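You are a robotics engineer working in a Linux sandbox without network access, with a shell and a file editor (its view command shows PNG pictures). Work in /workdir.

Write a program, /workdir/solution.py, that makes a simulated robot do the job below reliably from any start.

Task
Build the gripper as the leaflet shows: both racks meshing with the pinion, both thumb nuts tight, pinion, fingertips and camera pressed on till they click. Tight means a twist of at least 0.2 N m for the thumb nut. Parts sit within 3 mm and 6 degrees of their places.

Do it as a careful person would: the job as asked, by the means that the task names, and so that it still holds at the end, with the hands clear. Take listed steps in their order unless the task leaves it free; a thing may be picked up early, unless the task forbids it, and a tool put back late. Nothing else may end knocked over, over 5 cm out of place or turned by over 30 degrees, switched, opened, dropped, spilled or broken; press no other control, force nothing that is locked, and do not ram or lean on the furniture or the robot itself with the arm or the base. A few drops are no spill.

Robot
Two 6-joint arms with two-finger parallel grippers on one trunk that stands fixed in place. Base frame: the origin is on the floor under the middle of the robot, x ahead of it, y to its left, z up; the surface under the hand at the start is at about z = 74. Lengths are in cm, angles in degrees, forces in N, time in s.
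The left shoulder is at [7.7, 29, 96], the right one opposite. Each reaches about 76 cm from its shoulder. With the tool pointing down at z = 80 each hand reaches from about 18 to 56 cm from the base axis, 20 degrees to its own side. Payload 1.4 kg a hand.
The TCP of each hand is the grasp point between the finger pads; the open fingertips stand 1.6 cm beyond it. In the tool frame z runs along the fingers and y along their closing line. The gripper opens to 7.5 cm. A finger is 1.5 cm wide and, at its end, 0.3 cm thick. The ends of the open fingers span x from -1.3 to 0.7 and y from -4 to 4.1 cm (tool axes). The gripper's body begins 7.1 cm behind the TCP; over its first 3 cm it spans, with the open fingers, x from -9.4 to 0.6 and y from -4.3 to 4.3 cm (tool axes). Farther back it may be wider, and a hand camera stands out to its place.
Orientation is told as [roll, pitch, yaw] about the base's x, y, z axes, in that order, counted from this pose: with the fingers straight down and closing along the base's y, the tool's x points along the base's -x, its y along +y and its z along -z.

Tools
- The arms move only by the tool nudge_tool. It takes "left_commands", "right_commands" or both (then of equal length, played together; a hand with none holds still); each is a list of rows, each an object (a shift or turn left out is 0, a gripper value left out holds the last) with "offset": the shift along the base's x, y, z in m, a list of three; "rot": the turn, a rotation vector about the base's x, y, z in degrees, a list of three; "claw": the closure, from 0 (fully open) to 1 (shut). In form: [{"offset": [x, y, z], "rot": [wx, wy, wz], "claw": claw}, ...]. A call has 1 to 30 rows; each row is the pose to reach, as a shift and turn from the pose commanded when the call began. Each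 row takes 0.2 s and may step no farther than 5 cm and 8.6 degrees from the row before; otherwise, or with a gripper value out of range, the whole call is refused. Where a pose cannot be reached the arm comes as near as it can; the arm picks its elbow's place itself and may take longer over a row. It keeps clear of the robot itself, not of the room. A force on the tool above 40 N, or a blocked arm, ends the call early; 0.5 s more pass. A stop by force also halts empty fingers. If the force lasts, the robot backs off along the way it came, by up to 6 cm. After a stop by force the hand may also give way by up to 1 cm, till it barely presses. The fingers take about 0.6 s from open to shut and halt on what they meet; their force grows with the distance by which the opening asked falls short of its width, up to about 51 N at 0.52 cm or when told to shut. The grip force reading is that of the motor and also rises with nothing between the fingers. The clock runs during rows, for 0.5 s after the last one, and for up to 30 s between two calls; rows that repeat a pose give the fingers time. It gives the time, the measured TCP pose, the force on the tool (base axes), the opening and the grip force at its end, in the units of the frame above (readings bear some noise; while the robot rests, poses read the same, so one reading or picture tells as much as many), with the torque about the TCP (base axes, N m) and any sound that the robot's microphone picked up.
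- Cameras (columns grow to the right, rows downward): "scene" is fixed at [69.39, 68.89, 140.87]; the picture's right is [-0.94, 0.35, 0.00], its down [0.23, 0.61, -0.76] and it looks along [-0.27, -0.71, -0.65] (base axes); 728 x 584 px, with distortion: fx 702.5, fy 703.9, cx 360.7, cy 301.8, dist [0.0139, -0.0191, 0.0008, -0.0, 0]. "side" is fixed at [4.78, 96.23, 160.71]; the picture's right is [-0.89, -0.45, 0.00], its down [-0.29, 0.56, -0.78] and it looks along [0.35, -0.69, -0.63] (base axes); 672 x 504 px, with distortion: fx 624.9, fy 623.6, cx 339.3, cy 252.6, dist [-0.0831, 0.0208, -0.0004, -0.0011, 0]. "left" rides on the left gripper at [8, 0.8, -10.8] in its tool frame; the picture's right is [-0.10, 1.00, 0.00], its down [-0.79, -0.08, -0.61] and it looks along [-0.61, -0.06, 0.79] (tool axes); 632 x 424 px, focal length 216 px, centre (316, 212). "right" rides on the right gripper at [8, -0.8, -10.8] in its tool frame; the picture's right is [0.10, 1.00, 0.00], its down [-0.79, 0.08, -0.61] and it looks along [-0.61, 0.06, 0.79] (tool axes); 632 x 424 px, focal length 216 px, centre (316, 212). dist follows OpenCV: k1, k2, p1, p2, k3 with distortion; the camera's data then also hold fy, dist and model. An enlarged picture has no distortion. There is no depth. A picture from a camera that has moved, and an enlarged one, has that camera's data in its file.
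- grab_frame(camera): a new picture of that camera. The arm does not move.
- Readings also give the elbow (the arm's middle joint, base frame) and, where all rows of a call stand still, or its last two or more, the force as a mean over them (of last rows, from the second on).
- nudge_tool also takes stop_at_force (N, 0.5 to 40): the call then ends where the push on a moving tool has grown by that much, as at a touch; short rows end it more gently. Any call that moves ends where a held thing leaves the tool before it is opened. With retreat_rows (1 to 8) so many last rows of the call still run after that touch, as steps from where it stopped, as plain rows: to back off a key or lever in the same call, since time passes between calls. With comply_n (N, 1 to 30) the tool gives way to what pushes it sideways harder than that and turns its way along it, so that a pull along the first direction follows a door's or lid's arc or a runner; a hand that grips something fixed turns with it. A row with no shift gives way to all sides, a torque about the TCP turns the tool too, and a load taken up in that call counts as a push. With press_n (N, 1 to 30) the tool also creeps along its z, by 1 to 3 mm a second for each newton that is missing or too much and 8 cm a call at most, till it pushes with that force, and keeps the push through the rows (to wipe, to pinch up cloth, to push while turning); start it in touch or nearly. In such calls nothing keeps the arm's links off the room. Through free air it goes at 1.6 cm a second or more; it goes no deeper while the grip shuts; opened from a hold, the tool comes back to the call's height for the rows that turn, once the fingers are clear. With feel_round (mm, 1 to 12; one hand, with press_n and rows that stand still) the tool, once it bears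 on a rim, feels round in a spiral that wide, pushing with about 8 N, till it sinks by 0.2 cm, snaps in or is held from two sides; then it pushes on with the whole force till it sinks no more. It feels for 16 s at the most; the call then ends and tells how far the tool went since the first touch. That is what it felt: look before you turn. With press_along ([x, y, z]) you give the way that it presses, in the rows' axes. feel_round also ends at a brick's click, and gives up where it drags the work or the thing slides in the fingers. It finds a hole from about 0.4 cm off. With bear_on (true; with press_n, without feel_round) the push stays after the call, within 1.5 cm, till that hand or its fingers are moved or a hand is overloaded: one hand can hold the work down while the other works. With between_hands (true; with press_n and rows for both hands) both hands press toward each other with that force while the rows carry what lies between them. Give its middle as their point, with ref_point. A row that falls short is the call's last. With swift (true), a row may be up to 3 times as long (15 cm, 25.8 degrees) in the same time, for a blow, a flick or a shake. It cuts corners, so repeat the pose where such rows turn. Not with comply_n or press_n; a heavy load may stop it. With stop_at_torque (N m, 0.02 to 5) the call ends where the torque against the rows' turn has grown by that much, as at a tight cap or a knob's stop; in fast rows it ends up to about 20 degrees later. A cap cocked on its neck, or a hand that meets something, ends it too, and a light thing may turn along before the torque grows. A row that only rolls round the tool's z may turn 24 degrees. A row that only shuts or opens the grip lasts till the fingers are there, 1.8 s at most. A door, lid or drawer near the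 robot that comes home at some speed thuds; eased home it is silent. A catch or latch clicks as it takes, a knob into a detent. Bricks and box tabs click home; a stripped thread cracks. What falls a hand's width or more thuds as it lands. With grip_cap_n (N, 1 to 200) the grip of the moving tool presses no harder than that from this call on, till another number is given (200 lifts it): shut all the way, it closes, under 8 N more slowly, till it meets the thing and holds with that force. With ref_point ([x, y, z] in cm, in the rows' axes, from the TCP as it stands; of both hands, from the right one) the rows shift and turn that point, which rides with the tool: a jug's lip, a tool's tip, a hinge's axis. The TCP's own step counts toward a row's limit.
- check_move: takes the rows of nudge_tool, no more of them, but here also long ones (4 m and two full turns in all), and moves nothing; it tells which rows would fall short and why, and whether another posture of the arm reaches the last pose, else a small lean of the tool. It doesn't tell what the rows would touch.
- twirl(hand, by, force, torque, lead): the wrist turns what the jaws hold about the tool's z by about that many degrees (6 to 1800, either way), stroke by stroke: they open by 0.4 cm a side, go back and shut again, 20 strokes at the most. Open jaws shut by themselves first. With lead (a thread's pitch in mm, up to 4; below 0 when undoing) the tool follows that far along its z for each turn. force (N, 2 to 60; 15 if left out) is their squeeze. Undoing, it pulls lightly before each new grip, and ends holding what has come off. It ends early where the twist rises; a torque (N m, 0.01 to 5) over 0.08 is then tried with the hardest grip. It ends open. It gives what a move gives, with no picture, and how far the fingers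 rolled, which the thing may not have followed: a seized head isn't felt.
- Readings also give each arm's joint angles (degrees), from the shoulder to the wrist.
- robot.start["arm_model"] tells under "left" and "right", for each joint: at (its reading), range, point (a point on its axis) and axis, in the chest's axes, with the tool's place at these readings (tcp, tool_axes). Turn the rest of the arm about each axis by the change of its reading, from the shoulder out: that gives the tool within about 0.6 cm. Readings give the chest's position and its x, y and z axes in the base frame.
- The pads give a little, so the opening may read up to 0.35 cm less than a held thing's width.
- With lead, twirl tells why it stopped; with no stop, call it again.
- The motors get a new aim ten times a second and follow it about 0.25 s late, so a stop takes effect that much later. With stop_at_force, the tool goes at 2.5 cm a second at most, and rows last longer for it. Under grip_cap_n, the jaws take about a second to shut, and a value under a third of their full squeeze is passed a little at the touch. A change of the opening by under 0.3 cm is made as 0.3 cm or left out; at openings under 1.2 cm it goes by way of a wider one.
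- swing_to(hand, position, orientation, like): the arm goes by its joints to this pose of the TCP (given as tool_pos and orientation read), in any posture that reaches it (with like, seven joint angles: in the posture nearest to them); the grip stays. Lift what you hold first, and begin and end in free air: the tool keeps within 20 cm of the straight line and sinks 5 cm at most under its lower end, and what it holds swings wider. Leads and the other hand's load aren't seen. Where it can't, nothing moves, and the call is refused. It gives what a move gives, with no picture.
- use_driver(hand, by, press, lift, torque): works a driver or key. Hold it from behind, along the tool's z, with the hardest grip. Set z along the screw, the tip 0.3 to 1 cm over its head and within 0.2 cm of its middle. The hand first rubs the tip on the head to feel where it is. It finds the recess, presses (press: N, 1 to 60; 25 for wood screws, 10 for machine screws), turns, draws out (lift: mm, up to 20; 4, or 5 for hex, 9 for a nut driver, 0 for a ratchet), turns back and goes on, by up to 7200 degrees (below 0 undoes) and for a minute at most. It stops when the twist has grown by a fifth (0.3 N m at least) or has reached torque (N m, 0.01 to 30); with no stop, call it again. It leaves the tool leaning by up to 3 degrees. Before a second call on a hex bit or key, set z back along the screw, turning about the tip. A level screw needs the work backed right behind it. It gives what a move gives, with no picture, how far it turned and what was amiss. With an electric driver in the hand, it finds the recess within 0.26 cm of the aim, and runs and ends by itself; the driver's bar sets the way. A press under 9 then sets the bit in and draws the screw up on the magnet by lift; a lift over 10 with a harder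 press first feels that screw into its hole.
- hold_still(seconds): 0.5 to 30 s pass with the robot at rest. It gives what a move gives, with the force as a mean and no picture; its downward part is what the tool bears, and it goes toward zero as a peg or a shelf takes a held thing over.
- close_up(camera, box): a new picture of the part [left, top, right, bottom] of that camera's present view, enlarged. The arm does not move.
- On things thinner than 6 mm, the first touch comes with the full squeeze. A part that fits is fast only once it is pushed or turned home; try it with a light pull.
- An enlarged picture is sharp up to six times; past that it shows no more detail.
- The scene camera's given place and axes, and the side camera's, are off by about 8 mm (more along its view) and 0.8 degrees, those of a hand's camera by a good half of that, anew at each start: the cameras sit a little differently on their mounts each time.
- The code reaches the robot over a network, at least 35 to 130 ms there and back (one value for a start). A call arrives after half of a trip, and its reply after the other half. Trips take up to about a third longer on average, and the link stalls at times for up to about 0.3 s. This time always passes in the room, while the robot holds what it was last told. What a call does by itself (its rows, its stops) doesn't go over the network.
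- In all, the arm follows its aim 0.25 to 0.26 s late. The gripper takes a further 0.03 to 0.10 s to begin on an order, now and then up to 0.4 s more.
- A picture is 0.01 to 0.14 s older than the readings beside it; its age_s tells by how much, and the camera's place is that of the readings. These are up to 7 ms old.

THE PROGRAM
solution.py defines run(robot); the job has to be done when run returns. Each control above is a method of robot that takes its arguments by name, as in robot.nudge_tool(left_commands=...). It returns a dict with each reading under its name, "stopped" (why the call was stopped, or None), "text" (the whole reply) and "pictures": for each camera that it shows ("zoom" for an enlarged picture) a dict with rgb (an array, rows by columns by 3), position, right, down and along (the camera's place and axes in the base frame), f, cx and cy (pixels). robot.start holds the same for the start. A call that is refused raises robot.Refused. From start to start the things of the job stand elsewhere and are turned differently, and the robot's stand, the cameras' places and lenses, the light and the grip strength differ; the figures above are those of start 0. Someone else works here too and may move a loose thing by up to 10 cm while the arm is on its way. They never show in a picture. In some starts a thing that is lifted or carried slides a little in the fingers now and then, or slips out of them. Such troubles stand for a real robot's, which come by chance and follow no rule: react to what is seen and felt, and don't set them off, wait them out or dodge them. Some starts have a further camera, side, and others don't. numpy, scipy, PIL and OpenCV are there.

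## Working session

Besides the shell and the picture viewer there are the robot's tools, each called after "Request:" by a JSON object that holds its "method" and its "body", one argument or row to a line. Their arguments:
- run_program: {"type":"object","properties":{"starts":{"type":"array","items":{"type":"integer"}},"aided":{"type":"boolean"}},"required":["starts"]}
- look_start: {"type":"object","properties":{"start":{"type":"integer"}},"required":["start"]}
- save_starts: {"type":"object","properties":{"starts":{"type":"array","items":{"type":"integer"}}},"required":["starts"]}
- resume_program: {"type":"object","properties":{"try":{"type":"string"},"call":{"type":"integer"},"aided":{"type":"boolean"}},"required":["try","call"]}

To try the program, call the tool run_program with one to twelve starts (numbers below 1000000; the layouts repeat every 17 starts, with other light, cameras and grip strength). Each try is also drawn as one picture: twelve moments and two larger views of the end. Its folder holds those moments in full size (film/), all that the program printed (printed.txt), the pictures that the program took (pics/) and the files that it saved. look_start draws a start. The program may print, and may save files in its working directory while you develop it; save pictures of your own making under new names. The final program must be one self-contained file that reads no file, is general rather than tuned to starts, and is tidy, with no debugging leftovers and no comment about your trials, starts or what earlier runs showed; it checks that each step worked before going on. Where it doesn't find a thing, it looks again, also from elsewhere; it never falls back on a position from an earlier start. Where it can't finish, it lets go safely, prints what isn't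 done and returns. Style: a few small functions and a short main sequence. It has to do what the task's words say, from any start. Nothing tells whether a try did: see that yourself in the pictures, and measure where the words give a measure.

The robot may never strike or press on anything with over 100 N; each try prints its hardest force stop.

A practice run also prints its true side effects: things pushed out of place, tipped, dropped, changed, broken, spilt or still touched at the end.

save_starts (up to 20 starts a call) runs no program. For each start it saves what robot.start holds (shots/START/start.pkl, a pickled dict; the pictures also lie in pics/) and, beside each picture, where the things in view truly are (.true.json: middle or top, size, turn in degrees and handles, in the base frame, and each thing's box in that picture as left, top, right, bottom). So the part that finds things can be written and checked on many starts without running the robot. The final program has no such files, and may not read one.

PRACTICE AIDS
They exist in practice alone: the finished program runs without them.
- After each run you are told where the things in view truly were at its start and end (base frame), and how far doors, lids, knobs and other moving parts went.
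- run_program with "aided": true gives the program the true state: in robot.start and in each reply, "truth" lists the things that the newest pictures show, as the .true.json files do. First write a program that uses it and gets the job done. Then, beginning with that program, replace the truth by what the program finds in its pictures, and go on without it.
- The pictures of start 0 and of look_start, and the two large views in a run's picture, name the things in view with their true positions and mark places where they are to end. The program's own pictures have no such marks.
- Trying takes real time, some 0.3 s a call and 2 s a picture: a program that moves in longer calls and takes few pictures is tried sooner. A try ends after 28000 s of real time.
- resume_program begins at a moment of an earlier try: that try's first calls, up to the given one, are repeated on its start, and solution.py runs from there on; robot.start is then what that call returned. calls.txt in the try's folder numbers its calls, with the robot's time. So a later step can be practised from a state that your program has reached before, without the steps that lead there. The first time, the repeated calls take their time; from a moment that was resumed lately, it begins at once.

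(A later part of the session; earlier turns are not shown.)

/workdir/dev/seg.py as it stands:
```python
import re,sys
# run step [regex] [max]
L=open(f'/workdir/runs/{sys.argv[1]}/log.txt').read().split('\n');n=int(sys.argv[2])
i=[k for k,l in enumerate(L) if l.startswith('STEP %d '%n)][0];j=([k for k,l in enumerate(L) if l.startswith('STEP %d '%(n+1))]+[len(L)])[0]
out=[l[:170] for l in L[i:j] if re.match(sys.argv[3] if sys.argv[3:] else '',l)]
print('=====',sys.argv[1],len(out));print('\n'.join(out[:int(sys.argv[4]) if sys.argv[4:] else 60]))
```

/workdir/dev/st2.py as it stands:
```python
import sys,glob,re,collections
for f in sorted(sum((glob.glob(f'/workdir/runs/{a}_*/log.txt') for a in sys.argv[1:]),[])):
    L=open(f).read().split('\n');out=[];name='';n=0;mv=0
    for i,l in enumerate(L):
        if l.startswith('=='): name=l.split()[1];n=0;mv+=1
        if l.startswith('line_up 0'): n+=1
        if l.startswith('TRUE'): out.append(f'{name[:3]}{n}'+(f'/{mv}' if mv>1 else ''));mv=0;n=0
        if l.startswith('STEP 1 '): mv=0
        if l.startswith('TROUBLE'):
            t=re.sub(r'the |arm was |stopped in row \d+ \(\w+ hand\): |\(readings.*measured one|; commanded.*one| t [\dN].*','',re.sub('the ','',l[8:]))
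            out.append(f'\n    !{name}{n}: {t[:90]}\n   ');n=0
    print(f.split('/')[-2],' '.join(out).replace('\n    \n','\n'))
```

Request:
{"method": "run_program", "body": {
  "starts": [53,55,56,57,60,62,58,61,63,64,33,65]
}}

```text
start 53: the program ran to its end; ended at 2091 s after 1572 calls; force stops 0; side effects: none; picture: runs/043_start53/film.png
truly, at the start (base frame, cm): gripper body middle [42.4, 6.4, 77.8], turned 95.0 degrees; servo middle [19.2, 18.3, 76.2], turned -134.0 degrees; ball bearing middle [31.4, 20.1, 75.5], turned -87.0 degrees; cover plate middle [37.6, -13.4, 75.7], turned 21.0 degrees; gear rack middle [37.7, 26.6, 76.4], turned -72.0 degrees; black spacer middle [22.4, -8.3, 75.1], turned -41.0 degrees; gripper finger middle [28.2, 4.6, 77.0], turned -169.0 degrees; gear rack middle [27.2, 15.8, 76.4], turned -179.0 degrees; black spacer middle [44.2, 32.2, 75.1], turned -70.0 degrees; gripper finger middle [35.1, -30.2, 77.0], turned 83.0 degrees; brass pinion middle [37.1, 16.9, 74.9], turned 140.0 degrees; thumb nut middle [22.5, 8.3, 74.6], turned 122.0 degrees; rubber fingertip middle [51.4, -12.7, 74.7], turned -119.0 degrees; thumb nut middle [28.3, -1.3, 74.6], turned -4.0 degrees; rubber fingertip middle [17.6, -4.4, 74.7], turned -50.0 degrees; wrist camera middle [50.6, -4.8, 74.8], turned -73.0 degrees
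truly, at the end (base frame, cm): gripper body middle [37.8, 6.7, 77.8], turned -115.0 degrees; servo middle [38.2, 5.4, 76.7], turned -115.0 degrees; ball bearing middle [38.6, 6.3, 79.7], turned 156.0 degrees; cover plate middle [38.7, 6.4, 79.8], turned 65.0 degrees; gear rack middle [40.3, 6.0, 79.1], turned -114.0 degrees; black spacer middle [36.5, 1.6, 78.3], turned -154.0 degrees; gripper finger middle [36.9, 4.6, 83.2], turned 66.0 degrees; gear rack middle [36.9, 6.6, 79.1], turned 66.0 degrees; black spacer middle [40.9, 11.0, 78.3], turned -2.0 degrees; gripper finger middle [40.2, 8.0, 83.2], turned -114.0 degrees; brass pinion middle [38.7, 6.3, 79.3], turned 21.0 degrees; thumb nut middle [40.9, 11.0, 80.8], turned -108.0 degrees; rubber fingertip middle [37.7, 4.2, 85.4], turned 66.0 degrees; thumb nut middle [36.5, 1.6, 80.8], turned -21.0 degrees; rubber fingertip middle [39.5, 8.4, 85.4], turned -114.0 degrees; wrist camera middle [35.1, 8.0, 77.4], turned 66.0 degrees
built 15 calls 1572 t 2091.0

start 55: the program ran to its end; ended at 1963 s after 1434 calls; force stops 1, the hardest at 40 N; side effects: none; picture: runs/043_start55/film.png
truly, at the start (base frame, cm): gripper body middle [41.0, 16.3, 77.8], turned 5.0 degrees; servo middle [46.1, 36.2, 76.2], turned -102.0 degrees; ball bearing middle [33.5, 28.0, 75.5], turned -115.0 degrees; cover plate middle [48.5, -5.4, 75.7], turned -29.0 degrees; gear rack middle [58.9, 11.4, 76.4], turned -71.0 degrees; black spacer middle [58.6, 18.8, 75.1], turned 150.0 degrees; gripper finger middle [29.0, 20.8, 77.0], turned -106.0 degrees; gear rack middle [45.3, 28.5, 76.4], turned -71.0 degrees; black spacer middle [49.6, 43.8, 75.1], turned 62.0 degrees; gripper finger middle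 [42.1, -18.9, 77.0], turned 40.0 degrees; brass pinion middle [64.0, 23.9, 74.9], turned 134.0 degrees; thumb nut middle [38.0, 8.4, 74.6], turned -108.0 degrees; rubber fingertip middle [52.7, -15.6, 74.7], turned 125.0 degrees; thumb nut middle [61.3, 0.5, 74.6], turned 75.0 degrees; rubber fingertip middle [64.0, -13.7, 74.7], turned -177.0 degrees; wrist camera middle [34.7, -0.6, 74.8], turned 37.0 degrees
truly, at the end (base frame, cm): gripper body middle [40.3, 17.4, 77.8], turned 4.0 degrees; servo middle [41.2, 18.4, 76.7], turned 4.0 degrees; ball bearing middle [40.1, 18.3, 79.7], turned -108.0 degrees; cover plate middle [40.1, 18.3, 79.8], turned 5.0 degrees; gear rack middle [39.6, 20.0, 79.1], turned 4.0 degrees; black spacer middle [45.4, 18.7, 78.3], turned 143.0 degrees; gripper finger middle [42.3, 17.6, 83.2], turned -175.0 degrees; gear rack middle [40.6, 16.6, 79.1], turned -175.0 degrees; black spacer middle [35.0, 17.9, 78.3], turned -65.0 degrees; gripper finger middle [37.8, 19.1, 83.2], turned 4.0 degrees; brass pinion middle [40.2, 18.3, 79.3], turned 162.0 degrees; thumb nut middle [45.4, 18.7, 80.8], turned -125.0 degrees; rubber fingertip middle [42.2, 18.5, 85.4], turned -175.0 degrees; thumb nut middle [35.0, 17.9, 80.8], turned 1.0 degrees; rubber fingertip middle [37.9, 18.2, 85.4], turned -176.0 degrees; wrist camera middle [40.5, 14.4, 77.4], turned 3.0 degrees
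built 15 calls 1434 t 1963.2

start 56: the program ran to its end; ended at 2136 s after 1559 calls; force stops 0; side effects: none; picture: runs/043_start56/film.png
truly, at the start (base frame, cm): gripper body middle [28.7, 16.3, 77.8], turned -86.0 degrees; servo middle [32.6, 47.7, 76.2], turned -83.0 degrees; ball bearing middle [38.1, 27.1, 75.5], turned -87.0 degrees; cover plate middle [56.8, -0.8, 75.7], turned -5.0 degrees; gear rack middle [46.9, 33.5, 76.4], turned 83.0 degrees; black spacer middle [45.8, 10.5, 75.1], turned 36.0 degrees; gripper finger middle [56.9, 9.7, 77.0], turned 92.0 degrees; gear rack middle [45.5, 19.7, 76.4], turned 113.0 degrees; black spacer middle [53.0, 42.5, 75.1], turned -85.0 degrees; gripper finger middle [56.1, -17.1, 77.0], turned -91.0 degrees; brass pinion middle [38.3, 14.6, 74.9], turned -28.0 degrees; thumb nut middle [46.8, -21.6, 74.6], turned 170.0 degrees; rubber fingertip middle [48.3, -14.2, 74.7], turned -67.0 degrees; thumb nut middle [38.5, -4.9, 74.6], turned 93.0 degrees; rubber fingertip middle [45.2, -8.2, 74.7], turned -147.0 degrees; wrist camera middle [63.5, 30.7, 74.8], turned -96.0 degrees
truly, at the end (base frame, cm): gripper body middle [35.0, -14.7, 77.8], turned 14.0 degrees; servo middle [35.7, -13.6, 76.7], turned 13.0 degrees; ball bearing middle [34.7, -13.9, 79.7], turned -125.0 degrees; cover plate middle [34.7, -13.8, 79.8], turned 14.0 degrees; gear rack middle [33.9, -12.3, 79.1], turned 14.0 degrees; black spacer middle [39.8, -12.6, 78.3], turned 91.0 degrees; gripper finger middle [32.3, -13.5, 83.2], turned 14.0 degrees; gear rack middle [35.5, -15.4, 79.1], turned -166.0 degrees; black spacer middle [29.7, -15.0, 78.3], turned -11.0 degrees; gripper finger middle [37.0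, -14.2, 83.2], turned -165.0 degrees; brass pinion middle [34.7, -13.8, 79.3], turned -76.0 degrees; thumb nut middle [29.7, -15.0, 80.8], turned 52.0 degrees; rubber fingertip middle [32.5, -14.3, 85.4], turned -166.0 degrees; thumb nut middle [39.8, -12.6, 80.8], turned 70.0 degrees; rubber fingertip middle [36.8, -13.3, 85.4], turned 14.0 degrees; wrist camera middle [35.7, -17.6, 77.4], turned -164.0 degrees
built 15 calls 1559 t 2136.3

start 57: the program ran to its end; ended at 2292 s after 1613 calls; force stops 0; side effects: none; picture: runs/043_start57/film.png
truly, at the start (base frame, cm): gripper body middle [30.3, 6.5, 77.8], turned -85.0 degrees; servo middle [53.1, 33.3, 76.2], turned 71.0 degrees; ball bearing middle [38.5, 24.9, 75.5], turned -118.0 degrees; cover plate middle [44.7, -6.8, 75.7], turned 13.0 degrees; gear rack middle [47.5, 19.6, 76.4], turned -37.0 degrees; black spacer middle [50.6, 2.4, 75.1], turned 103.0 degrees; gripper finger middle [60.2, -19.5, 77.0], turned 18.0 degrees; gear rack middle [68.9, 34.1, 76.4], turned -20.0 degrees; black spacer middle [36.3, 16.3, 75.1], turned -167.0 degrees; gripper finger middle [60.6, -1.9, 77.0], turned -30.0 degrees; brass pinion middle [59.9, 17.9, 74.9], turned 100.0 degrees; thumb nut middle [37.4, -17.3, 74.6], turned -134.0 degrees; rubber fingertip middle [27.0, -12.4, 74.7], turned -116.0 degrees; thumb nut middle [64.0, 4.0, 74.6], turned -122.0 degrees; rubber fingertip middle [53.4, 6.5, 74.7], turned 9.0 degrees; wrist camera middle [44.3, 44.6, 74.8], turned 19.0 degrees
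truly, at the end (base frame, cm): gripper body middle [38.2, 8.0, 77.8], turned 24.0 degrees; servo middle [38.7, 9.3, 76.7], turned 24.0 degrees; ball bearing middle [37.7, 8.9, 79.7], turned -97.0 degrees; cover plate middle [37.7, 8.9, 79.8], turned 24.0 degrees; gear rack middle [38.8, 7.5, 79.1], turned -155.0 degrees; black spacer middle [33.0, 6.8, 78.3], turned 99.0 degrees; gripper finger middle [35.2, 8.9, 83.2], turned 24.0 degrees; gear rack middle [36.6, 10.3, 79.1], turned 24.0 degrees; black spacer middle [42.5, 11.1, 78.3], turned -136.0 degrees; gripper finger middle [40.0, 9.0, 83.2], turned -155.0 degrees; brass pinion middle [37.7, 8.9, 79.3], turned 159.0 degrees; thumb nut middle [33.0, 6.8, 80.8], turned 177.0 degrees; rubber fingertip middle [35.6, 8.1, 85.4], turned -155.0 degrees; thumb nut middle [42.5, 11.0, 80.8], turned -32.0 degrees; rubber fingertip middle [39.6, 9.8, 85.4], turned -155.0 degrees; wrist camera middle [39.4, 5.3, 77.4], turned -155.0 degrees
built 15 calls 1613 t 2292.0

start 60: the program ran to its end; ended at 2358 s after 1608 calls; force stops 0; side effects: none; picture: runs/043_start60/film.png
truly, at the start (base frame, cm): gripper body middle [45.5, 14.4, 77.8], turned -66.0 degrees; servo middle [55.7, 9.8, 76.2], turned 82.0 degrees; ball bearing middle [28.4, 25.4, 75.5], turned -97.0 degrees; cover plate middle [50.8, -3.9, 75.7], turned 11.0 degrees; gear rack middle [59.8, 44.0, 76.4], turned -14.0 degrees; black spacer middle [49.9, 40.7, 75.1], turned 94.0 degrees; gripper finger middle [52.8, -12.9, 77.0], turned -50.0 degrees; gear rack middle [34.8, 43.3, 76.4], turned -109.0 degrees; black spacer middle [43.6, 25.0, 75.1], turned 40.0 degrees; gripper finger middle [63.6, 8.4, 77.0], turned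 155.0 degrees; brass pinion middle [29.9, 37.4, 74.9], turned 115.0 degrees; thumb nut middle [39.2, -21.8, 74.6], turned 129.0 degrees; rubber fingertip middle [34.3, 29.0, 74.7], turned -159.0 degrees; thumb nut middle [35.7, 22.8, 74.6], turned -27.0 degrees; rubber fingertip middle [32.9, 1.7, 74.7], turned -91.0 degrees; wrist camera middle [49.5, 36.1, 74.8], turned 179.0 degrees
truly, at the end (base frame, cm): gripper body middle [37.4, 12.4, 77.8], turned 174.0 degrees; servo middle [36.3, 11.6, 76.7], turned 174.0 degrees; ball bearing middle [37.3, 11.5, 79.7], turned 106.0 degrees; cover plate middle [37.3, 11.4, 79.8], turned -6.0 degrees; gear rack middle [37.5, 9.7, 79.1], turned 175.0 degrees; black spacer middle [42.4, 10.9, 78.3], turned 90.0 degrees; gripper finger middle [39.3, 10.5, 83.2], turned 176.0 degrees; gear rack middle [37.0, 13.3, 79.1], turned -6.0 degrees; black spacer middle [32.2, 12.0, 78.3], turned -101.0 degrees; gripper finger middle [35.1, 12.6, 83.2], turned -7.0 degrees; brass pinion middle [37.3, 11.5, 79.3], turned -50.0 degrees; thumb nut middle [42.5, 10.9, 80.8], turned 67.0 degrees; rubber fingertip middle [39.3, 11.3, 85.4], turned -5.0 degrees; thumb nut middle [32.1, 12.0, 80.8], turned 168.0 degrees; rubber fingertip middle [35.0, 11.8, 85.4], turned 173.0 degrees; wrist camera middle [37.7, 15.4, 77.4], turned -6.0 degrees
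built 15 calls 1608 t 2357.6

start 62: the program ran to its end; ended at 2277 s after 1612 calls; force stops 0; side effects: none; picture: runs/043_start62/film.png
truly, at the start (base frame, cm): gripper body middle [60.9, 4.2, 77.8], turned 1.0 degrees; servo middle [67.4, -5.6, 76.2], turned -29.0 degrees; ball bearing middle [50.0, 13.0, 75.5], turned -61.0 degrees; cover plate middle [52.6, -15.1, 75.7], turned 35.0 degrees; gear rack middle [35.8, 13.9, 76.4], turned 40.0 degrees; black spacer middle [50.0, 17.9, 75.1], turned 148.0 degrees; gripper finger middle [40.7, -35.9, 77.0], turned -144.0 degrees; gear rack middle [52.0, 30.3, 76.4], turned 16.0 degrees; black spacer middle [36.7, 26.6, 75.1], turned 67.0 degrees; gripper finger middle [67.4, -24.3, 77.0], turned -116.0 degrees; brass pinion middle [45.4, 7.3, 74.9], turned 170.0 degrees; thumb nut middle [62.9, -41.4, 74.6], turned 105.0 degrees; rubber fingertip middle [45.0, -28.4, 74.7], turned -149.0 degrees; thumb nut middle [32.3, -15.3, 74.6], turned 88.0 degrees; rubber fingertip middle [48.3, 2.4, 74.7], turned -108.0 degrees; wrist camera middle [40.4, -9.9, 74.8], turned -3.0 degrees
truly, at the end (base frame, cm): gripper body middle [35.4, -23.1, 77.8], turned -143.0 degrees; servo middle [35.1, -24.4, 76.7], turned -143.0 degrees; ball bearing middle [35.9, -23.8, 79.7], turned 159.0 degrees; cover plate middle [35.9, -23.9, 79.8], turned 37.0 degrees; gear rack middle [34.5, -22.7, 79.1], turned 37.0 degrees; black spacer middle [31.7, -26.9, 78.3], turned 34.0 degrees; gripper finger middle [33.5, -24.5, 83.2], turned 37.0 degrees; gear rack middle [37.2, -25.0, 79.1], turned -143.0 degrees; black spacer middle [40.1, -20.8, 78.3], turned 98.0 degrees; gripper finger middle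 [38.1, -23.2, 83.2], turned -143.0 degrees; brass pinion middle [35.9, -23.8, 79.3], turned 60.0 degrees; thumb nut middle [40.1, -20.7, 80.8], turned 86.0 degrees; rubber fingertip middle [34.0, -25.2, 85.4], turned -143.0 degrees; thumb nut middle [31.8, -27.0, 80.8], turned -32.0 degrees; rubber fingertip middle [37.5, -22.6, 85.4], turned -143.0 degrees; wrist camera middle [33.6, -20.7, 77.4], turned 36.0 degrees
built 15 calls 1612 t 2276.6

start 58: the program ran to its end; ended at 2048 s after 1505 calls; force stops 0; side effects: none; picture: runs/043_start58/film.png
truly, at the start (base frame, cm): gripper body middle [39.0, 20.5, 77.8], turned 119.0 degrees; servo middle [28.2, 40.9, 76.2], turned 92.0 degrees; ball bearing middle [27.2, 31.7, 75.5], turned -65.0 degrees; cover plate middle [36.2, 6.9, 75.7], turned -2.0 degrees; gear rack middle [46.7, 39.1, 76.4], turned 62.0 degrees; black spacer middle [38.5, 45.3, 75.1], turned -174.0 degrees; gripper finger middle [54.9, 15.6, 77.0], turned -87.0 degrees; gear rack middle [56.4, 37.1, 76.4], turned -87.0 degrees; black spacer middle [49.8, 23.1, 75.1], turned -166.0 degrees; gripper finger middle [57.1, -8.0, 77.0], turned -55.0 degrees; brass pinion middle [40.1, 53.4, 74.9], turned 79.0 degrees; thumb nut middle [23.3, 23.2, 74.6], turned -121.0 degrees; rubber fingertip middle [39.9, -11.5, 74.7], turned -160.0 degrees; thumb nut middle [21.5, 18.0, 74.6], turned 17.0 degrees; rubber fingertip middle [31.5, -7.1, 74.7], turned -28.0 degrees; wrist camera middle [46.1, 31.9, 74.8], turned 101.0 degrees
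truly, at the end (base frame, cm): gripper body middle [37.5, 18.5, 77.8], turned 175.0 degrees; servo middle [36.4, 17.6, 76.7], turned 175.0 degrees; ball bearing middle [37.4, 17.5, 79.7], turned 122.0 degrees; cover plate middle [37.5, 17.6, 79.8], turned -5.0 degrees; gear rack middle [37.1, 19.3, 79.1], turned -5.0 degrees; black spacer middle [42.6, 17.1, 78.3], turned 179.0 degrees; gripper finger middle [35.2, 18.6, 83.2], turned -6.0 degrees; gear rack middle [37.6, 15.8, 79.1], turned 175.0 degrees; black spacer middle [32.3, 18.0, 78.3], turned 59.0 degrees; gripper finger middle [39.4, 16.5, 83.2], turned 175.0 degrees; brass pinion middle [37.4, 17.6, 79.3], turned -50.0 degrees; thumb nut middle [32.2, 18.1, 80.8], turned -6.0 degrees; rubber fingertip middle [39.5, 17.4, 85.4], turned -5.0 degrees; thumb nut middle [42.6, 17.1, 80.8], turned 61.0 degrees; rubber fingertip middle [35.1, 17.8, 85.4], turned 174.0 degrees; wrist camera middle [37.8, 21.5, 77.4], turned -7.0 degrees
built 15 calls 1505 t 2048.2

start 61: the program ran to its end; ended at 2578 s after 2176 calls; force stops 0; side effects: none; picture: runs/043_start61/film.png
truly, at the start (base frame, cm): gripper body middle [32.2, 25.4, 77.8], turned -71.0 degrees; servo middle [50.3, 50.8, 76.2], turned -139.0 degrees; ball bearing middle [22.8, 31.1, 75.5], turned -110.0 degrees; cover plate middle [40.3, 3.6, 75.7], turned 6.0 degrees; gear rack middle [28.6, 49.4, 76.4], turned 83.0 degrees; black spacer middle [24.1, 57.7, 75.1], turned -144.0 degrees; gripper finger middle [57.6, 2.6, 77.0], turned -30.0 degrees; gear rack middle [48.4, 31.2, 76.4], turned 40.0 degrees; black spacer middle [17.6, 16.0, 75.1], turned -112.0 degrees; gripper finger middle [29.5, 4.5, 77.0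], turned 173.0 degrees; brass pinion middle [22.4, 11.6, 74.9], turned 79.0 degrees; thumb nut middle [38.7, 14.8, 74.6], turned 175.0 degrees; rubber fingertip middle [20.3, -1.3, 74.7], turned 109.0 degrees; thumb nut middle [55.1, -2.6, 74.6], turned 112.0 degrees; rubber fingertip middle [24.5, -4.1, 74.7], turned -149.0 degrees; wrist camera middle [46.1, 41.3, 74.8], turned 98.0 degrees
truly, at the end (base frame, cm): gripper body middle [35.1, -8.7, 77.8], turned 27.0 degrees; servo middle [35.5, -7.4, 76.7], turned 27.0 degrees; ball bearing middle [34.6, -7.8, 79.7], turned 163.0 degrees; cover plate middle [34.6, -7.8, 79.8], turned 28.0 degrees; gear rack middle [33.4, -6.5, 79.1], turned 28.0 degrees; black spacer middle [30.1, -10.2, 78.3], turned 31.0 degrees; gripper finger middle [57.6, 2.6, 77.0], turned -30.0 degrees; gear rack middle [35.7, -9.2, 79.1], turned -153.0 degrees; black spacer middle [39.2, -5.4, 78.3], turned -8.0 degrees; gripper finger middle [29.5, 4.5, 77.0], turned 173.0 degrees; brass pinion middle [34.6, -7.8, 79.3], turned 28.0 degrees; thumb nut middle [30.0, -10.2, 80.8], turned -31.0 degrees; rubber fingertip middle [20.3, -1.3, 74.7], turned 109.0 degrees; thumb nut middle [39.3, -5.4, 80.8], turned 127.0 degrees; rubber fingertip middle [24.5, -4.1, 74.7], turned -149.0 degrees; wrist camera middle [46.1, 41.3, 74.8], turned 98.0 degrees
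Not done, since the nut does not sit in its place: nut, finger, finger, tip, tip, camera
built 9 calls 2176 t 2578.3

start 63: the program ran to its end; ended at 2267 s after 1703 calls; force stops 0; side effects: none; picture: runs/043_start63/film.png
truly, at the start (base frame, cm): gripper body middle [47.0, 14.3, 77.8], turned -103.0 degrees; servo middle [50.1, 3.0, 76.2], turned 3.0 degrees; ball bearing middle [51.3, 26.4, 75.5], turned -129.0 degrees; cover plate middle [43.2, -4.7, 75.7], turned 15.0 degrees; gear rack middle [63.5, 27.2, 76.4], turned -146.0 degrees; black spacer middle [45.6, 26.7, 75.1], turned -96.0 degrees; gripper finger middle [60.4, -16.2, 77.0], turned -115.0 degrees; gear rack middle [52.6, 41.1, 76.4], turned 88.0 degrees; black spacer middle [64.2, 38.0, 75.1], turned -102.0 degrees; gripper finger middle [57.0, 9.1, 77.0], turned 75.0 degrees; brass pinion middle [34.8, 35.4, 74.9], turned -8.0 degrees; thumb nut middle [54.3, -4.8, 74.6], turned -159.0 degrees; rubber fingertip middle [29.7, -14.6, 74.7], turned 62.0 degrees; thumb nut middle [38.1, 19.7, 74.6], turned -83.0 degrees; rubber fingertip middle [61.9, -24.5, 74.7], turned -132.0 degrees; wrist camera middle [29.1, 16.7, 74.8], turned 65.0 degrees
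truly, at the end (base frame, cm): gripper body middle [46.7, 14.4, 77.8], turned -104.0 degrees; servo middle [47.3, 13.1, 76.7], turned -104.0 degrees; ball bearing middle [47.6, 14.1, 79.7], turned 146.0 degrees; cover plate middle [47.6, 14.2, 79.8], turned -104.0 degrees; gear rack middle [45.8, 14.1, 79.1], turned 76.0 degrees; black spacer middle [46.3, 9.1, 78.3], turned 160.0 degrees; gripper finger middle [48.8, 16.0, 83.2], turned -104.0 degrees; gear rack middle [49.3, 14.1, 79.1], turned -104.0 degrees; black spacer middle [48.8, 19.2, 78.3], turned -145.0 degrees; gripper finger middle [46.1, 12.2, 83.2], turned 76.0 degrees; brass pinion middle [47.6, 14.1, 79.3], turned -126.0 degrees; thumb nut middle [48.9, 19.2, 80.8], turned -148.0 degrees; rubber fingertip middle [47.0, 12.0, 85.4], turned -104.0 degrees; thumb nut middle [46.3, 9.1, 80.8], turned 148.0 degrees; rubber fingertip middle [48.0, 16.2, 85.4], turned 76.0 degrees; wrist camera middle [43.8, 15.1, 77.4], turned 77.0 degrees
built 15 calls 1703 t 2266.8

start 64: the program ran to its end; ended at 2258 s after 1489 calls; force stops 0; side effects: none; picture: runs/043_start64/film.png
truly, at the start (base frame, cm): gripper body middle [53.5, 33.6, 77.8], turned 110.0 degrees; servo middle [25.5, 25.1, 76.2], turned 70.0 degrees; ball bearing middle [39.8, 21.7, 75.5], turned -77.0 degrees; cover plate middle [47.8, -6.3, 75.7], turned -31.0 degrees; gear rack middle [46.2, 15.4, 76.4], turned -87.0 degrees; black spacer middle [27.5, 40.2, 75.1], turned 74.0 degrees; gripper finger middle [44.5, -21.5, 77.0], turned -172.0 degrees; gear rack middle [31.2, 29.7, 76.4], turned -94.0 degrees; black spacer middle [34.8, 16.2, 75.1], turned -83.0 degrees; gripper finger middle [36.6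, -27.0, 77.0], turned 78.0 degrees; brass pinion middle [48.5, 3.6, 74.9], turned 6.0 degrees; thumb nut middle [31.4, 3.9, 74.6], turned -174.0 degrees; rubber fingertip middle [29.2, -23.2, 74.7], turned 151.0 degrees; thumb nut middle [36.1, 8.0, 74.6], turned 99.0 degrees; rubber fingertip middle [25.6, -9.1, 74.7], turned -152.0 degrees; wrist camera middle [22.0, 4.2, 74.8], turned 40.0 degrees
truly, at the end (base frame, cm): gripper body middle [36.4, -32.3, 77.8], turned -10.0 degrees; servo middle [37.5, -31.6, 76.7], turned -10.0 degrees; ball bearing middle [36.5, -31.4, 79.7], turned -89.0 degrees; cover plate middle [36.5, -31.4, 79.8], turned -10.0 degrees; gear rack middle [36.5, -33.2, 79.1], turned 170.0 degrees; black spacer middle [31.5, -30.5, 78.3], turned -44.0 degrees; gripper finger middle [34.4, -30.1, 83.2], turned -11.0 degrees; gear rack middle [36.3, -29.6, 79.1], turned -9.0 degrees; black spacer middle [41.6, -32.2, 78.3], turned -122.0 degrees; gripper finger middle [38.4, -32.6, 83.2], turned 170.0 degrees; brass pinion middle [36.5, -31.4, 79.3], turned -10.0 degrees; thumb nut middle [41.7, -32.3, 80.8], turned 148.0 degrees; rubber fingertip middle [38.6, -31.8, 85.4], turned -10.0 degrees; thumb nut middle [31.4, -30.5, 80.8], turned -156.0 degrees; rubber fingertip middle [34.2, -31.0, 85.4], turned -10.0 degrees; wrist camera middle [35.9, -35.3, 77.4], turned 170.0 degrees
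built 15 calls 1489 t 2258.0

start 33: the program ran to its end; ended at 2387 s after 1761 calls; force stops 0; side effects: none; picture: runs/043_start33/film.png
truly, at the start (base frame, cm): gripper body middle [39.9, 4.9, 77.8], turned 7.0 degrees; servo middle [52.8, 12.7, 76.2], turned -10.0 degrees; ball bearing middle [21.1, 10.5, 75.5], turned -73.0 degrees; cover plate middle [43.7, -9.4, 75.7], turned -13.0 degrees; gear rack middle [32.0, 29.3, 76.4], turned -52.0 degrees; black spacer middle [48.8, 27.5, 75.1], turned 114.0 degrees; gripper finger middle [37.1, -39.5, 77.0], turned 16.0 degrees; gear rack middle [41.5, 15.8, 76.4], turned -122.0 degrees; black spacer middle [58.3, 35.4, 75.1], turned 132.0 degrees; gripper finger middle [27.6, -4.8, 77.0], turned 115.0 degrees; brass pinion middle [53.2, 6.2, 74.9], turned -73.0 degrees; thumb nut middle [21.5, 16.2, 74.6], turned -28.0 degrees; rubber fingertip middle [28.9, 14.7, 74.7], turned 94.0 degrees; thumb nut middle [34.1, 13.4, 74.6], turned 71.0 degrees; rubber fingertip middle [48.1, -30.7, 74.7], turned 129.0 degrees; wrist camera middle [42.0, 23.7, 74.8], turned -105.0 degrees
truly, at the end (base frame, cm): gripper body middle [32.4, -18.9, 77.8], turned -19.0 degrees; servo middle [33.6, -18.3, 76.7], turned -19.0 degrees; ball bearing middle [32.7, -18.0, 79.7], turned -156.0 degrees; cover plate middle [32.7, -18.0, 79.8], turned -19.0 degrees; gear rack middle [32.8, -16.3, 79.1], turned -19.0 degrees; gripper finger middle [30.8, -16.5, 83.2], turned -19.0 degrees; gear rack middle [32.4, -19.8, 79.1], turned 161.0 degrees; gripper finger middle [34.3, -19.6, 83.2], turned 161.0 degrees; brass pinion middle [32.7, -18.0, 79.3], turned -109.0 degrees; thumb nut middle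 [27.8, -16.3, 80.8], turned 132.0 degrees; rubber fingertip middle [30.5, -17.3, 85.4], turned 161.0 degrees; thumb nut middle [37.6, -19.7, 80.8], turned 166.0 degrees; rubber fingertip middle [34.6, -18.8, 85.4], turned -20.0 degrees; wrist camera middle [31.4, -21.7, 77.4], turned 162.0 degrees
built 15 calls 1761 t 2387.1

start 65: the program ran to its end; ended at 2320 s after 1764 calls; force stops 0; side effects: none; picture: runs/043_start65/film.png
truly, at the start (base frame, cm): gripper body middle [49.6, 21.1, 77.8], turned -97.0 degrees; servo middle [62.0, 17.7, 76.2], turned 172.0 degrees; ball bearing middle [33.5, 28.3, 75.5], turned -87.0 degrees; cover plate middle [48.7, 8.9, 75.7], turned -1.0 degrees; gear rack middle [58.6, 39.6, 76.4], turned -168.0 degrees; black spacer middle [47.3, 52.2, 75.1], turned 34.0 degrees; gripper finger middle [67.8, -8.8, 77.0], turned 169.0 degrees; gear rack middle [36.4, 43.5, 76.4], turned 22.0 degrees; black spacer middle [36.5, 34.2, 75.1], turned 104.0 degrees; gripper finger middle [55.8, -2.8, 77.0], turned -23.0 degrees; brass pinion middle [41.3, 23.4, 74.9], turned -145.0 degrees; thumb nut middle [32.2, 15.4, 74.6], turned -11.0 degrees; rubber fingertip middle [62.9, 1.7, 74.7], turned -107.0 degrees; thumb nut middle [59.7, 27.3, 74.6], turned -57.0 degrees; rubber fingertip middle [43.6, -15.6, 74.7], turned -33.0 degrees; wrist camera middle [43.1, 47.9, 74.8], turned 57.0 degrees
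truly, at the end (base frame, cm): gripper body middle [38.0, -1.1, 77.8], turned 141.0 degrees; servo middle [36.6, -1.2, 76.7], turned 142.0 degrees; ball bearing middle [37.4, -1.8, 79.7], turned 128.0 degrees; cover plate middle [37.4, -1.9, 79.8], turned -39.0 degrees; gear rack middle [36.7, -3.5, 79.1], turned 141.0 degrees; black spacer middle [41.4, -5.1, 78.3], turned 160.0 degrees; gripper finger middle [38.5, -4.0, 83.2], turned 142.0 degrees; gear rack middle [38.1, -0.2, 79.1], turned -39.0 degrees; black spacer middle [33.3, 1.4, 78.3], turned -37.0 degrees; gripper finger middle [36.1, 0.2, 83.2], turned -40.0 degrees; brass pinion middle [37.4, -1.8, 79.3], turned 30.0 degrees; thumb nut middle [33.3, 1.4, 80.8], turned -171.0 degrees; rubber fingertip middle [39.1, -3.3, 85.4], turned -38.0 degrees; thumb nut middle [41.4, -5.1, 80.8], turned 109.0 degrees; rubber fingertip middle [35.6, -0.4, 85.4], turned -40.0 degrees; wrist camera middle [39.8, 1.3, 77.4], turned -39.0 degrees
built 15 calls 1764 t 2320.3
```

```bash
cd /workdir; python3 dev/st2.py 043 | cut -c1-200; python3 dev/seg.py 043_start61 10 '==|TROU|refit|sink|press|stroke|ident|pick|#' 120 | cut -c1-140
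```

```text
043_start33 ser1/2 
    !pinion0: pinion is not where it was call 202
    pin1/2 bea1 rac1/2 rac1 spa1/2 spa1 cov1 nut1 nut1 fin1 fin1 tip1/3 tip1/3 cam2/2
043_start53 ser1 pin1 bea1 rac1 rac1 spa1 spa1 cov1 nut1 nut1 fin1 fin1 tip1/2 
    !tip0: tip is not where it was call 1371
    tip1/4 cam1
043_start55 ser1 pin1 bea1 rac1 rac1/2 spa1 spa1 cov1 nut1 nut1/2 fin1 fin1/2 tip1/3 tip1/3 cam1/2
043_start56 ser1/2 pin1 bea1 rac1/2 rac1 spa1 spa1 cov1 nut1 nut1 fin1 fin1 tip1/2 tip1/3 
    !camera0: camera is not where it was call 1488
    cam1/3
043_start57 ser1 pin1 bea1 rac1 rac1/2 spa1 spa1 cov1 nut1/2 nut1 fin1/2 fin1 
    !tip0: tip is not where it was call 1325
    tip1/4 tip1/3 cam1/2
043_start58 ser1 pin1 bea1 rac1 rac1 spa1 spa1 cov1 nut1 nut1 fin1 fin1/2 tip1/3 tip1/3 cam1/2
043_start60 ser1/2 pin1 bea1 rac1/2 rac1/2 spa1 spa1 cov1 nut1 nut1/2 fin1/2 fin1/2 
    !tip0: right stopped: out of reach call 1328
    tip1/4 
    !tip0: tip is not where it was call 1425
    tip1/3 
    !camera0: camera is not where it was call 1531
    cam1/4
043_start61 
    !body0: left stopped: held thing left tool call 107
    ser1 pin1 bea1 rac2 rac1 spa1 spa1 cov1 nut1 
    !nut0: left stopped: held thing left tool call 1004
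    !nut0: right stopped: held thing left tool call 1049
    !nut7: nut does not go home call 1211
    !nut7: nut does not go home call 1462
    !nut7: nut does not go home call 1649
    !nut7: nut does not go home call 1841
    !nut6: nut does not sit in its place call 2170
   
043_start62 ser1/2 pin1 bea1/2 rac1 rac1/2 spa1/2 spa1/2 cov1 nut1 nut1 fin1 fin1/2 tip1/3 tip1/2 cam1/2
043_start63 ser1 pin1 bea1 rac1 rac2 spa1 spa1 cov1 nut1 nut1/2 fin1 fin1/2 tip1/3 tip1/2 cam1/3
043_start64 ser1/2 pin1 bea1/2 rac1/2 rac1/2 spa1 spa1/2 cov1 nut1 nut1 fin1/2 fin1 tip1/3 tip1/3 cam3
043_start65 ser1 pin1 bea1 rac1 rac1 spa1 spa1 cov2 nut2 nut1 fin1 fin1/2 tip1/3 tip1/3 cam1/2
===== 043_start61 141
== nut left 1 w 2.5 at [39. 14. 75.] lean -1 1
pick 0.62 5.97 [-0.3 -1.8 -0.2 -0.1 -0.0 0.0]
pick 0.6 5.54 [-0.2 -0.3 -0.3 0.0 0.1 0.0]
#1003 stopped: stopped in row 6 (left hand): the held thing left the tool; the commanded pose is now the measured one heard: None
TROUBLE the left arm was stopped: stopped in row 6 (left hand): the held thing left the tool; the commanded pose is now the measured one cal
identify [27.2 16.  74.8] 2.4 [('nut', 2.8), ('nut', 1.0)]
== nut left 2 w 2.5 at [27. 15. 75.] lean -40 50
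pick 0.44 2.74 [-0.4 2.9 -1.1 0.2 -0.1 -0.6]
pick 0.46 2.94 [-0.5 0.1 -0.7 0.1 -0.1 0.3]
== nut right 1 w 2.5 at [ 34. -27.  75.] lean 0 -1
pick 0.69 7.51 [1.3 1.0 0.1 0.0 -0.1 0.0]
pick 0.64 6.94 [-0.1 1.2 -0.6 0.0 -0.0 0.0]
#1048 stopped: stopped in row 10 (right hand): the held thing left the tool; the commanded pose is now the measured one heard: thud
TROUBLE the right arm was stopped: stopped in row 10 (right hand): the held thing left the tool; the commanded pose is now the measured one 
identify [ 22.5 -11.   74.8] 2.98 [('nut', 3.6), ('nut', 2.8)]
identify [ 22.4 -10.7  74.4] 2.98 [('nut', 4.1), ('nut', 2.9)]
== nut right 1 w 2.5 at [ 22. -11.  75.] lean 0 1
pick 0.53 4.49 [0.4 -0.4 -2.5 0.1 0.2 0.0]
pick 0.52 4.16 [-0.6 0.3 -0.4 0.0 0.2 0.0]
sink [-2.0 -1.2 3.1 -0.7 1.4 0.1]
sink [-2.0 -1.2 3.1 -0.7 1.4 0.1]
sink [-0.8 -0.9 3.0 -0.7 0.9 0.2]
press 5 [ 0.  0. -0.] [-1.2, -1.8, 7.4] 
sink [-0.7 -0.9 3.0 -0.7 0.9 0.2]
press 8 [ 0.  0. -0.] [-0.6, -0.4, 9.0] 
sink [-0.7 -0.9 3.0 -0.7 1.0 0.2]
sink [-2.3 -1.6 3.1 -0.8 1.4 0.2]
sink [-2.2 -0.5 3.1 -0.5 1.1 0.2]
sink [-1.0 -2.2 3.1 -1.2 0.8 0.2]
sink [-2.0 -1.1 3.0 -0.7 1.1 0.2]
TROUBLE the nut does not go home call 1211 t 1585.3
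identify [ 37.6 -24.   74.8] 2.66 [('nut', 3.4), ('nut', 2.2)]
identify [ 37.6 -24.1  74.3] 2.66 [('nut', 3.0), ('nut', 2.7)]
== nut right 1 w 2.5 at [ 38. -24.  75.] lean -1 0
pick 0.44 3.7 [-2.7 -3.0 -3.5 -0.1 0.2 0.0]
pick 0.48 4.46 [0.1 -0.3 -0.7 0.1 0.1 -0.0]
sink [-1.3 -1.1 3.2 -0.6 1.1 0.1]
press 5 [ 0.  0. -0.] [-2.1, -2.2, 7.6] 
sink [-1.4 -1.1 3.3 -0.7 1.2 0.1]
press 8 [ 0.  0. -0.] [-1.3, -0.4, 10.1] 
sink [-2.0 -1.5 4.1 -1.0 1.7 0.1]
sink [-2.2 -1.0 4.3 -1.1 1.8 0.1]
sink [-2.2 -1.0 4.1 -0.1 0.4 0.1]
sink [-2.0 -0.9 4.1 -0.1 0.4 0.1]
sink [-1.0 -0.3 2.9 0.6 -0.5 0.1]
press 5 [ 0.  0. -0.] [-0.9, -0.6, 7.9] 
sink [-1.8 -0.9 3.9 -0.0 0.2 0.1]
sink [-2.1 -1.3 2.9 0.1 -0.5 0.1]
sink [-2.8 -0.7 4.2 -0.1 0.5 0.1]
sink [-1.9 -0.1 2.9 0.7 -0.4 0.1]
press 5 [ 0.  0. -0.] [-0.5, -1.7, 8.1] 
sink [-1.9 -0.0 2.9 0.7 -0.4 0.1]
press 8 [ 0.  0. -0.] [0.2, -0.7, 9.5] 
sink [-1.9 -0.1 2.9 0.8 -0.4 0.1]
sink [-1.1 -1.6 2.9 0.3 -0.8 0.2]
press 5 [ 0.  0. -0.] [1.4, 1.0, 7.3] 
sink [-2.1 -2.1 4.1 -0.5 0.1 0.2]
sink [-2.4 -1.7 4.1 -0.4 0.1 0.2]
sink [-1.5 -1.0 2.8 0.4 -0.9 0.2]
press 5 [ 0.  0. -0.] [0.5, 0.4, 7.5] 
sink [-1.5 -1.1 2.9 0.2 -0.7 0.2]
press 8 [ 0.  0. -0.] [-1.0, -1.4, 9.7] 
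sink [-1.6 -1.1 2.9 0.1 -0.8 0.2]
TROUBLE the nut does not go home call 1462 t 1830.5
identify [ 37.5 -24.   74.8] 2.62 [('nut', 3.3), ('nut', 2.3)]
identify [ 37.4 -24.1  74.5] 2.62 [('nut', 3.9), ('nut', 2.8)]
== nut right 1 w 2.5 at [ 37. -24.  75.] lean -1 0
pick 0.54 4.86 [0.4 1.0 -4.1 -0.2 0.1 -0.0]
pick 0.55 5.18 [-0.3 1.5 -1.4 0.2 -0.1 -0.0]
sink [-1.3 -1.3 3.5 -1.6 1.1 0.3]
press 5 [ 0.  0. -0.] [-0.3, -0.2, 8.1] 
sink [-1.3 -1.2 3.4 -1.4 1.1 0.3]
press 8 [ 0.  0. -0.] [0.0, -0.7, 10.0] 
sink [-1.4 -1.3 3.4 -1.5 1.1 0.3]
sink [-1.4 -1.3 3.5 -1.7 1.2 0.3]
press 5 [ 0.  0. -0.] [-1.0, -0.2, 7.7] 
sink [-1.3 -1.3 3.5 -1.5 1.1 0.3]
press 8 [ 0.  0. -0.] [-2.0, -0.9, 9.5] 
sink [-1.3 -1.3 3.5 -1.5 1.1 0.3]
sink [-1.0 -0.9 3.5 -1.5 1.2 0.3]
press 5 [ 0.  0. -0.] [-0.1, 1.2, 6.7] 
sink [-1.1 -0.8 3.4 -1.3 1.2 0.3]
press 8 [ 0.  0. -0.] [-0.5, 1.1, 9.5] 
sink [-1.1 -0.8 3.4 -1.3 1.1 0.3]
sink [-2.0 -1.5 3.5 -1.5 1.4 0.3]
sink [-2.2 -0.4 3.5 -1.2 1.5 0.2]
sink [-1.1 -1.9 3.5 -1.7 1.2 0.3]
sink [-1.5 -1.2 3.5 -1.6 1.4 0.3]
press 5 [ 0.  0. -0.] [-0.8, 0.2, 6.4] 
sink [-1.5 -1.2 3.5 -1.5 1.5 0.3]
press 8 [ 0.  0. -0.] [-0.2, -0.1, 9.5] 
sink [-1.5 -1.2 3.5 -1.5 1.4 0.3]
TROUBLE the nut does not go home call 1649 t 2025.5
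identify [ 37.5 -24.   74.8] 2.85 [('nut', 3.4), ('nut', 2.6)]
identify [ 37.6 -23.9  74.3] 2.85 [('nut', 3.5), ('nut', 2.6)]
== nut right 1 w 2.5 at [ 38. -24.  75.] lean 2 0
pick 0.49 4.36 [0.7 5.3 -3.7 0.2 -0.1 0.0]
pick 0.51 4.89 [-0.2 0.5 -0.8 0.2 -0.2 -0.0]
sink [-1.8 -1.0 3.2 -0.6 0.7 0.0]
sink [-2.0 -1.0 3.3 -0.6 0.8 0.0]
sink [-1.7 -0.8 3.2 -0.5 0.6 0.0]
press 5 [ 0.  0. -0.] [-1.4, 0.1, 7.5] 
sink [-1.7 -0.8 3.2 -0.7 0.7 0.1]
press 8 [ 0.  0. -0.] [-2.0, -1.1, 9.3] 
sink [-1.8 -0.8 3.2 -0.6 0.7 0.1]
sink [-1.9 -0.9 3.1 -0.6 0.8 0.1]
sink [-2.5 -0.2 3.2 -0.6 1.0 0.1]
sink [-1.7 -1.4 3.2 -1.0 0.8 0.2]
sink [-2.4 -0.8 3.3 -1.0 1.1 0.2]
TROUBLE the nut does not go home call 1841 t 2228.0
identify [ 37.8 -24.2  74.8] 2.84 [('nut', 3.5), ('nut', 2.7)]
identify [ 37.8 -24.   74.3] 2.84 [('nut', 3.4), ('nut', 2.4)]
== nut right 2 w 2.5 at [ 38. -25.  75.] lean -8 -10
pick 0.44 3.35 [0.7 3.9 -3.3 0.2 0.0 -0.0]
pick 0.46 3.85 [-0.3 0.9 -1.2 0.2 -0.1 -0.0]
== nut left 1 w 2.5 at [28. 18. 75.] lean 0 0
pick 0.5 3.91 [0.5 -0.4 -4.0 0.1 0.1 0.0]
pick 0.54 4.38 [0.2 0.4 -0.7 0.2 -0.0 0.0]
sink [-1.1 1.1 2.8 0.1 1.1 0.5]
press 5 [ 0. -0. -0.] [-1.6, 1.9, 7.6] 
```

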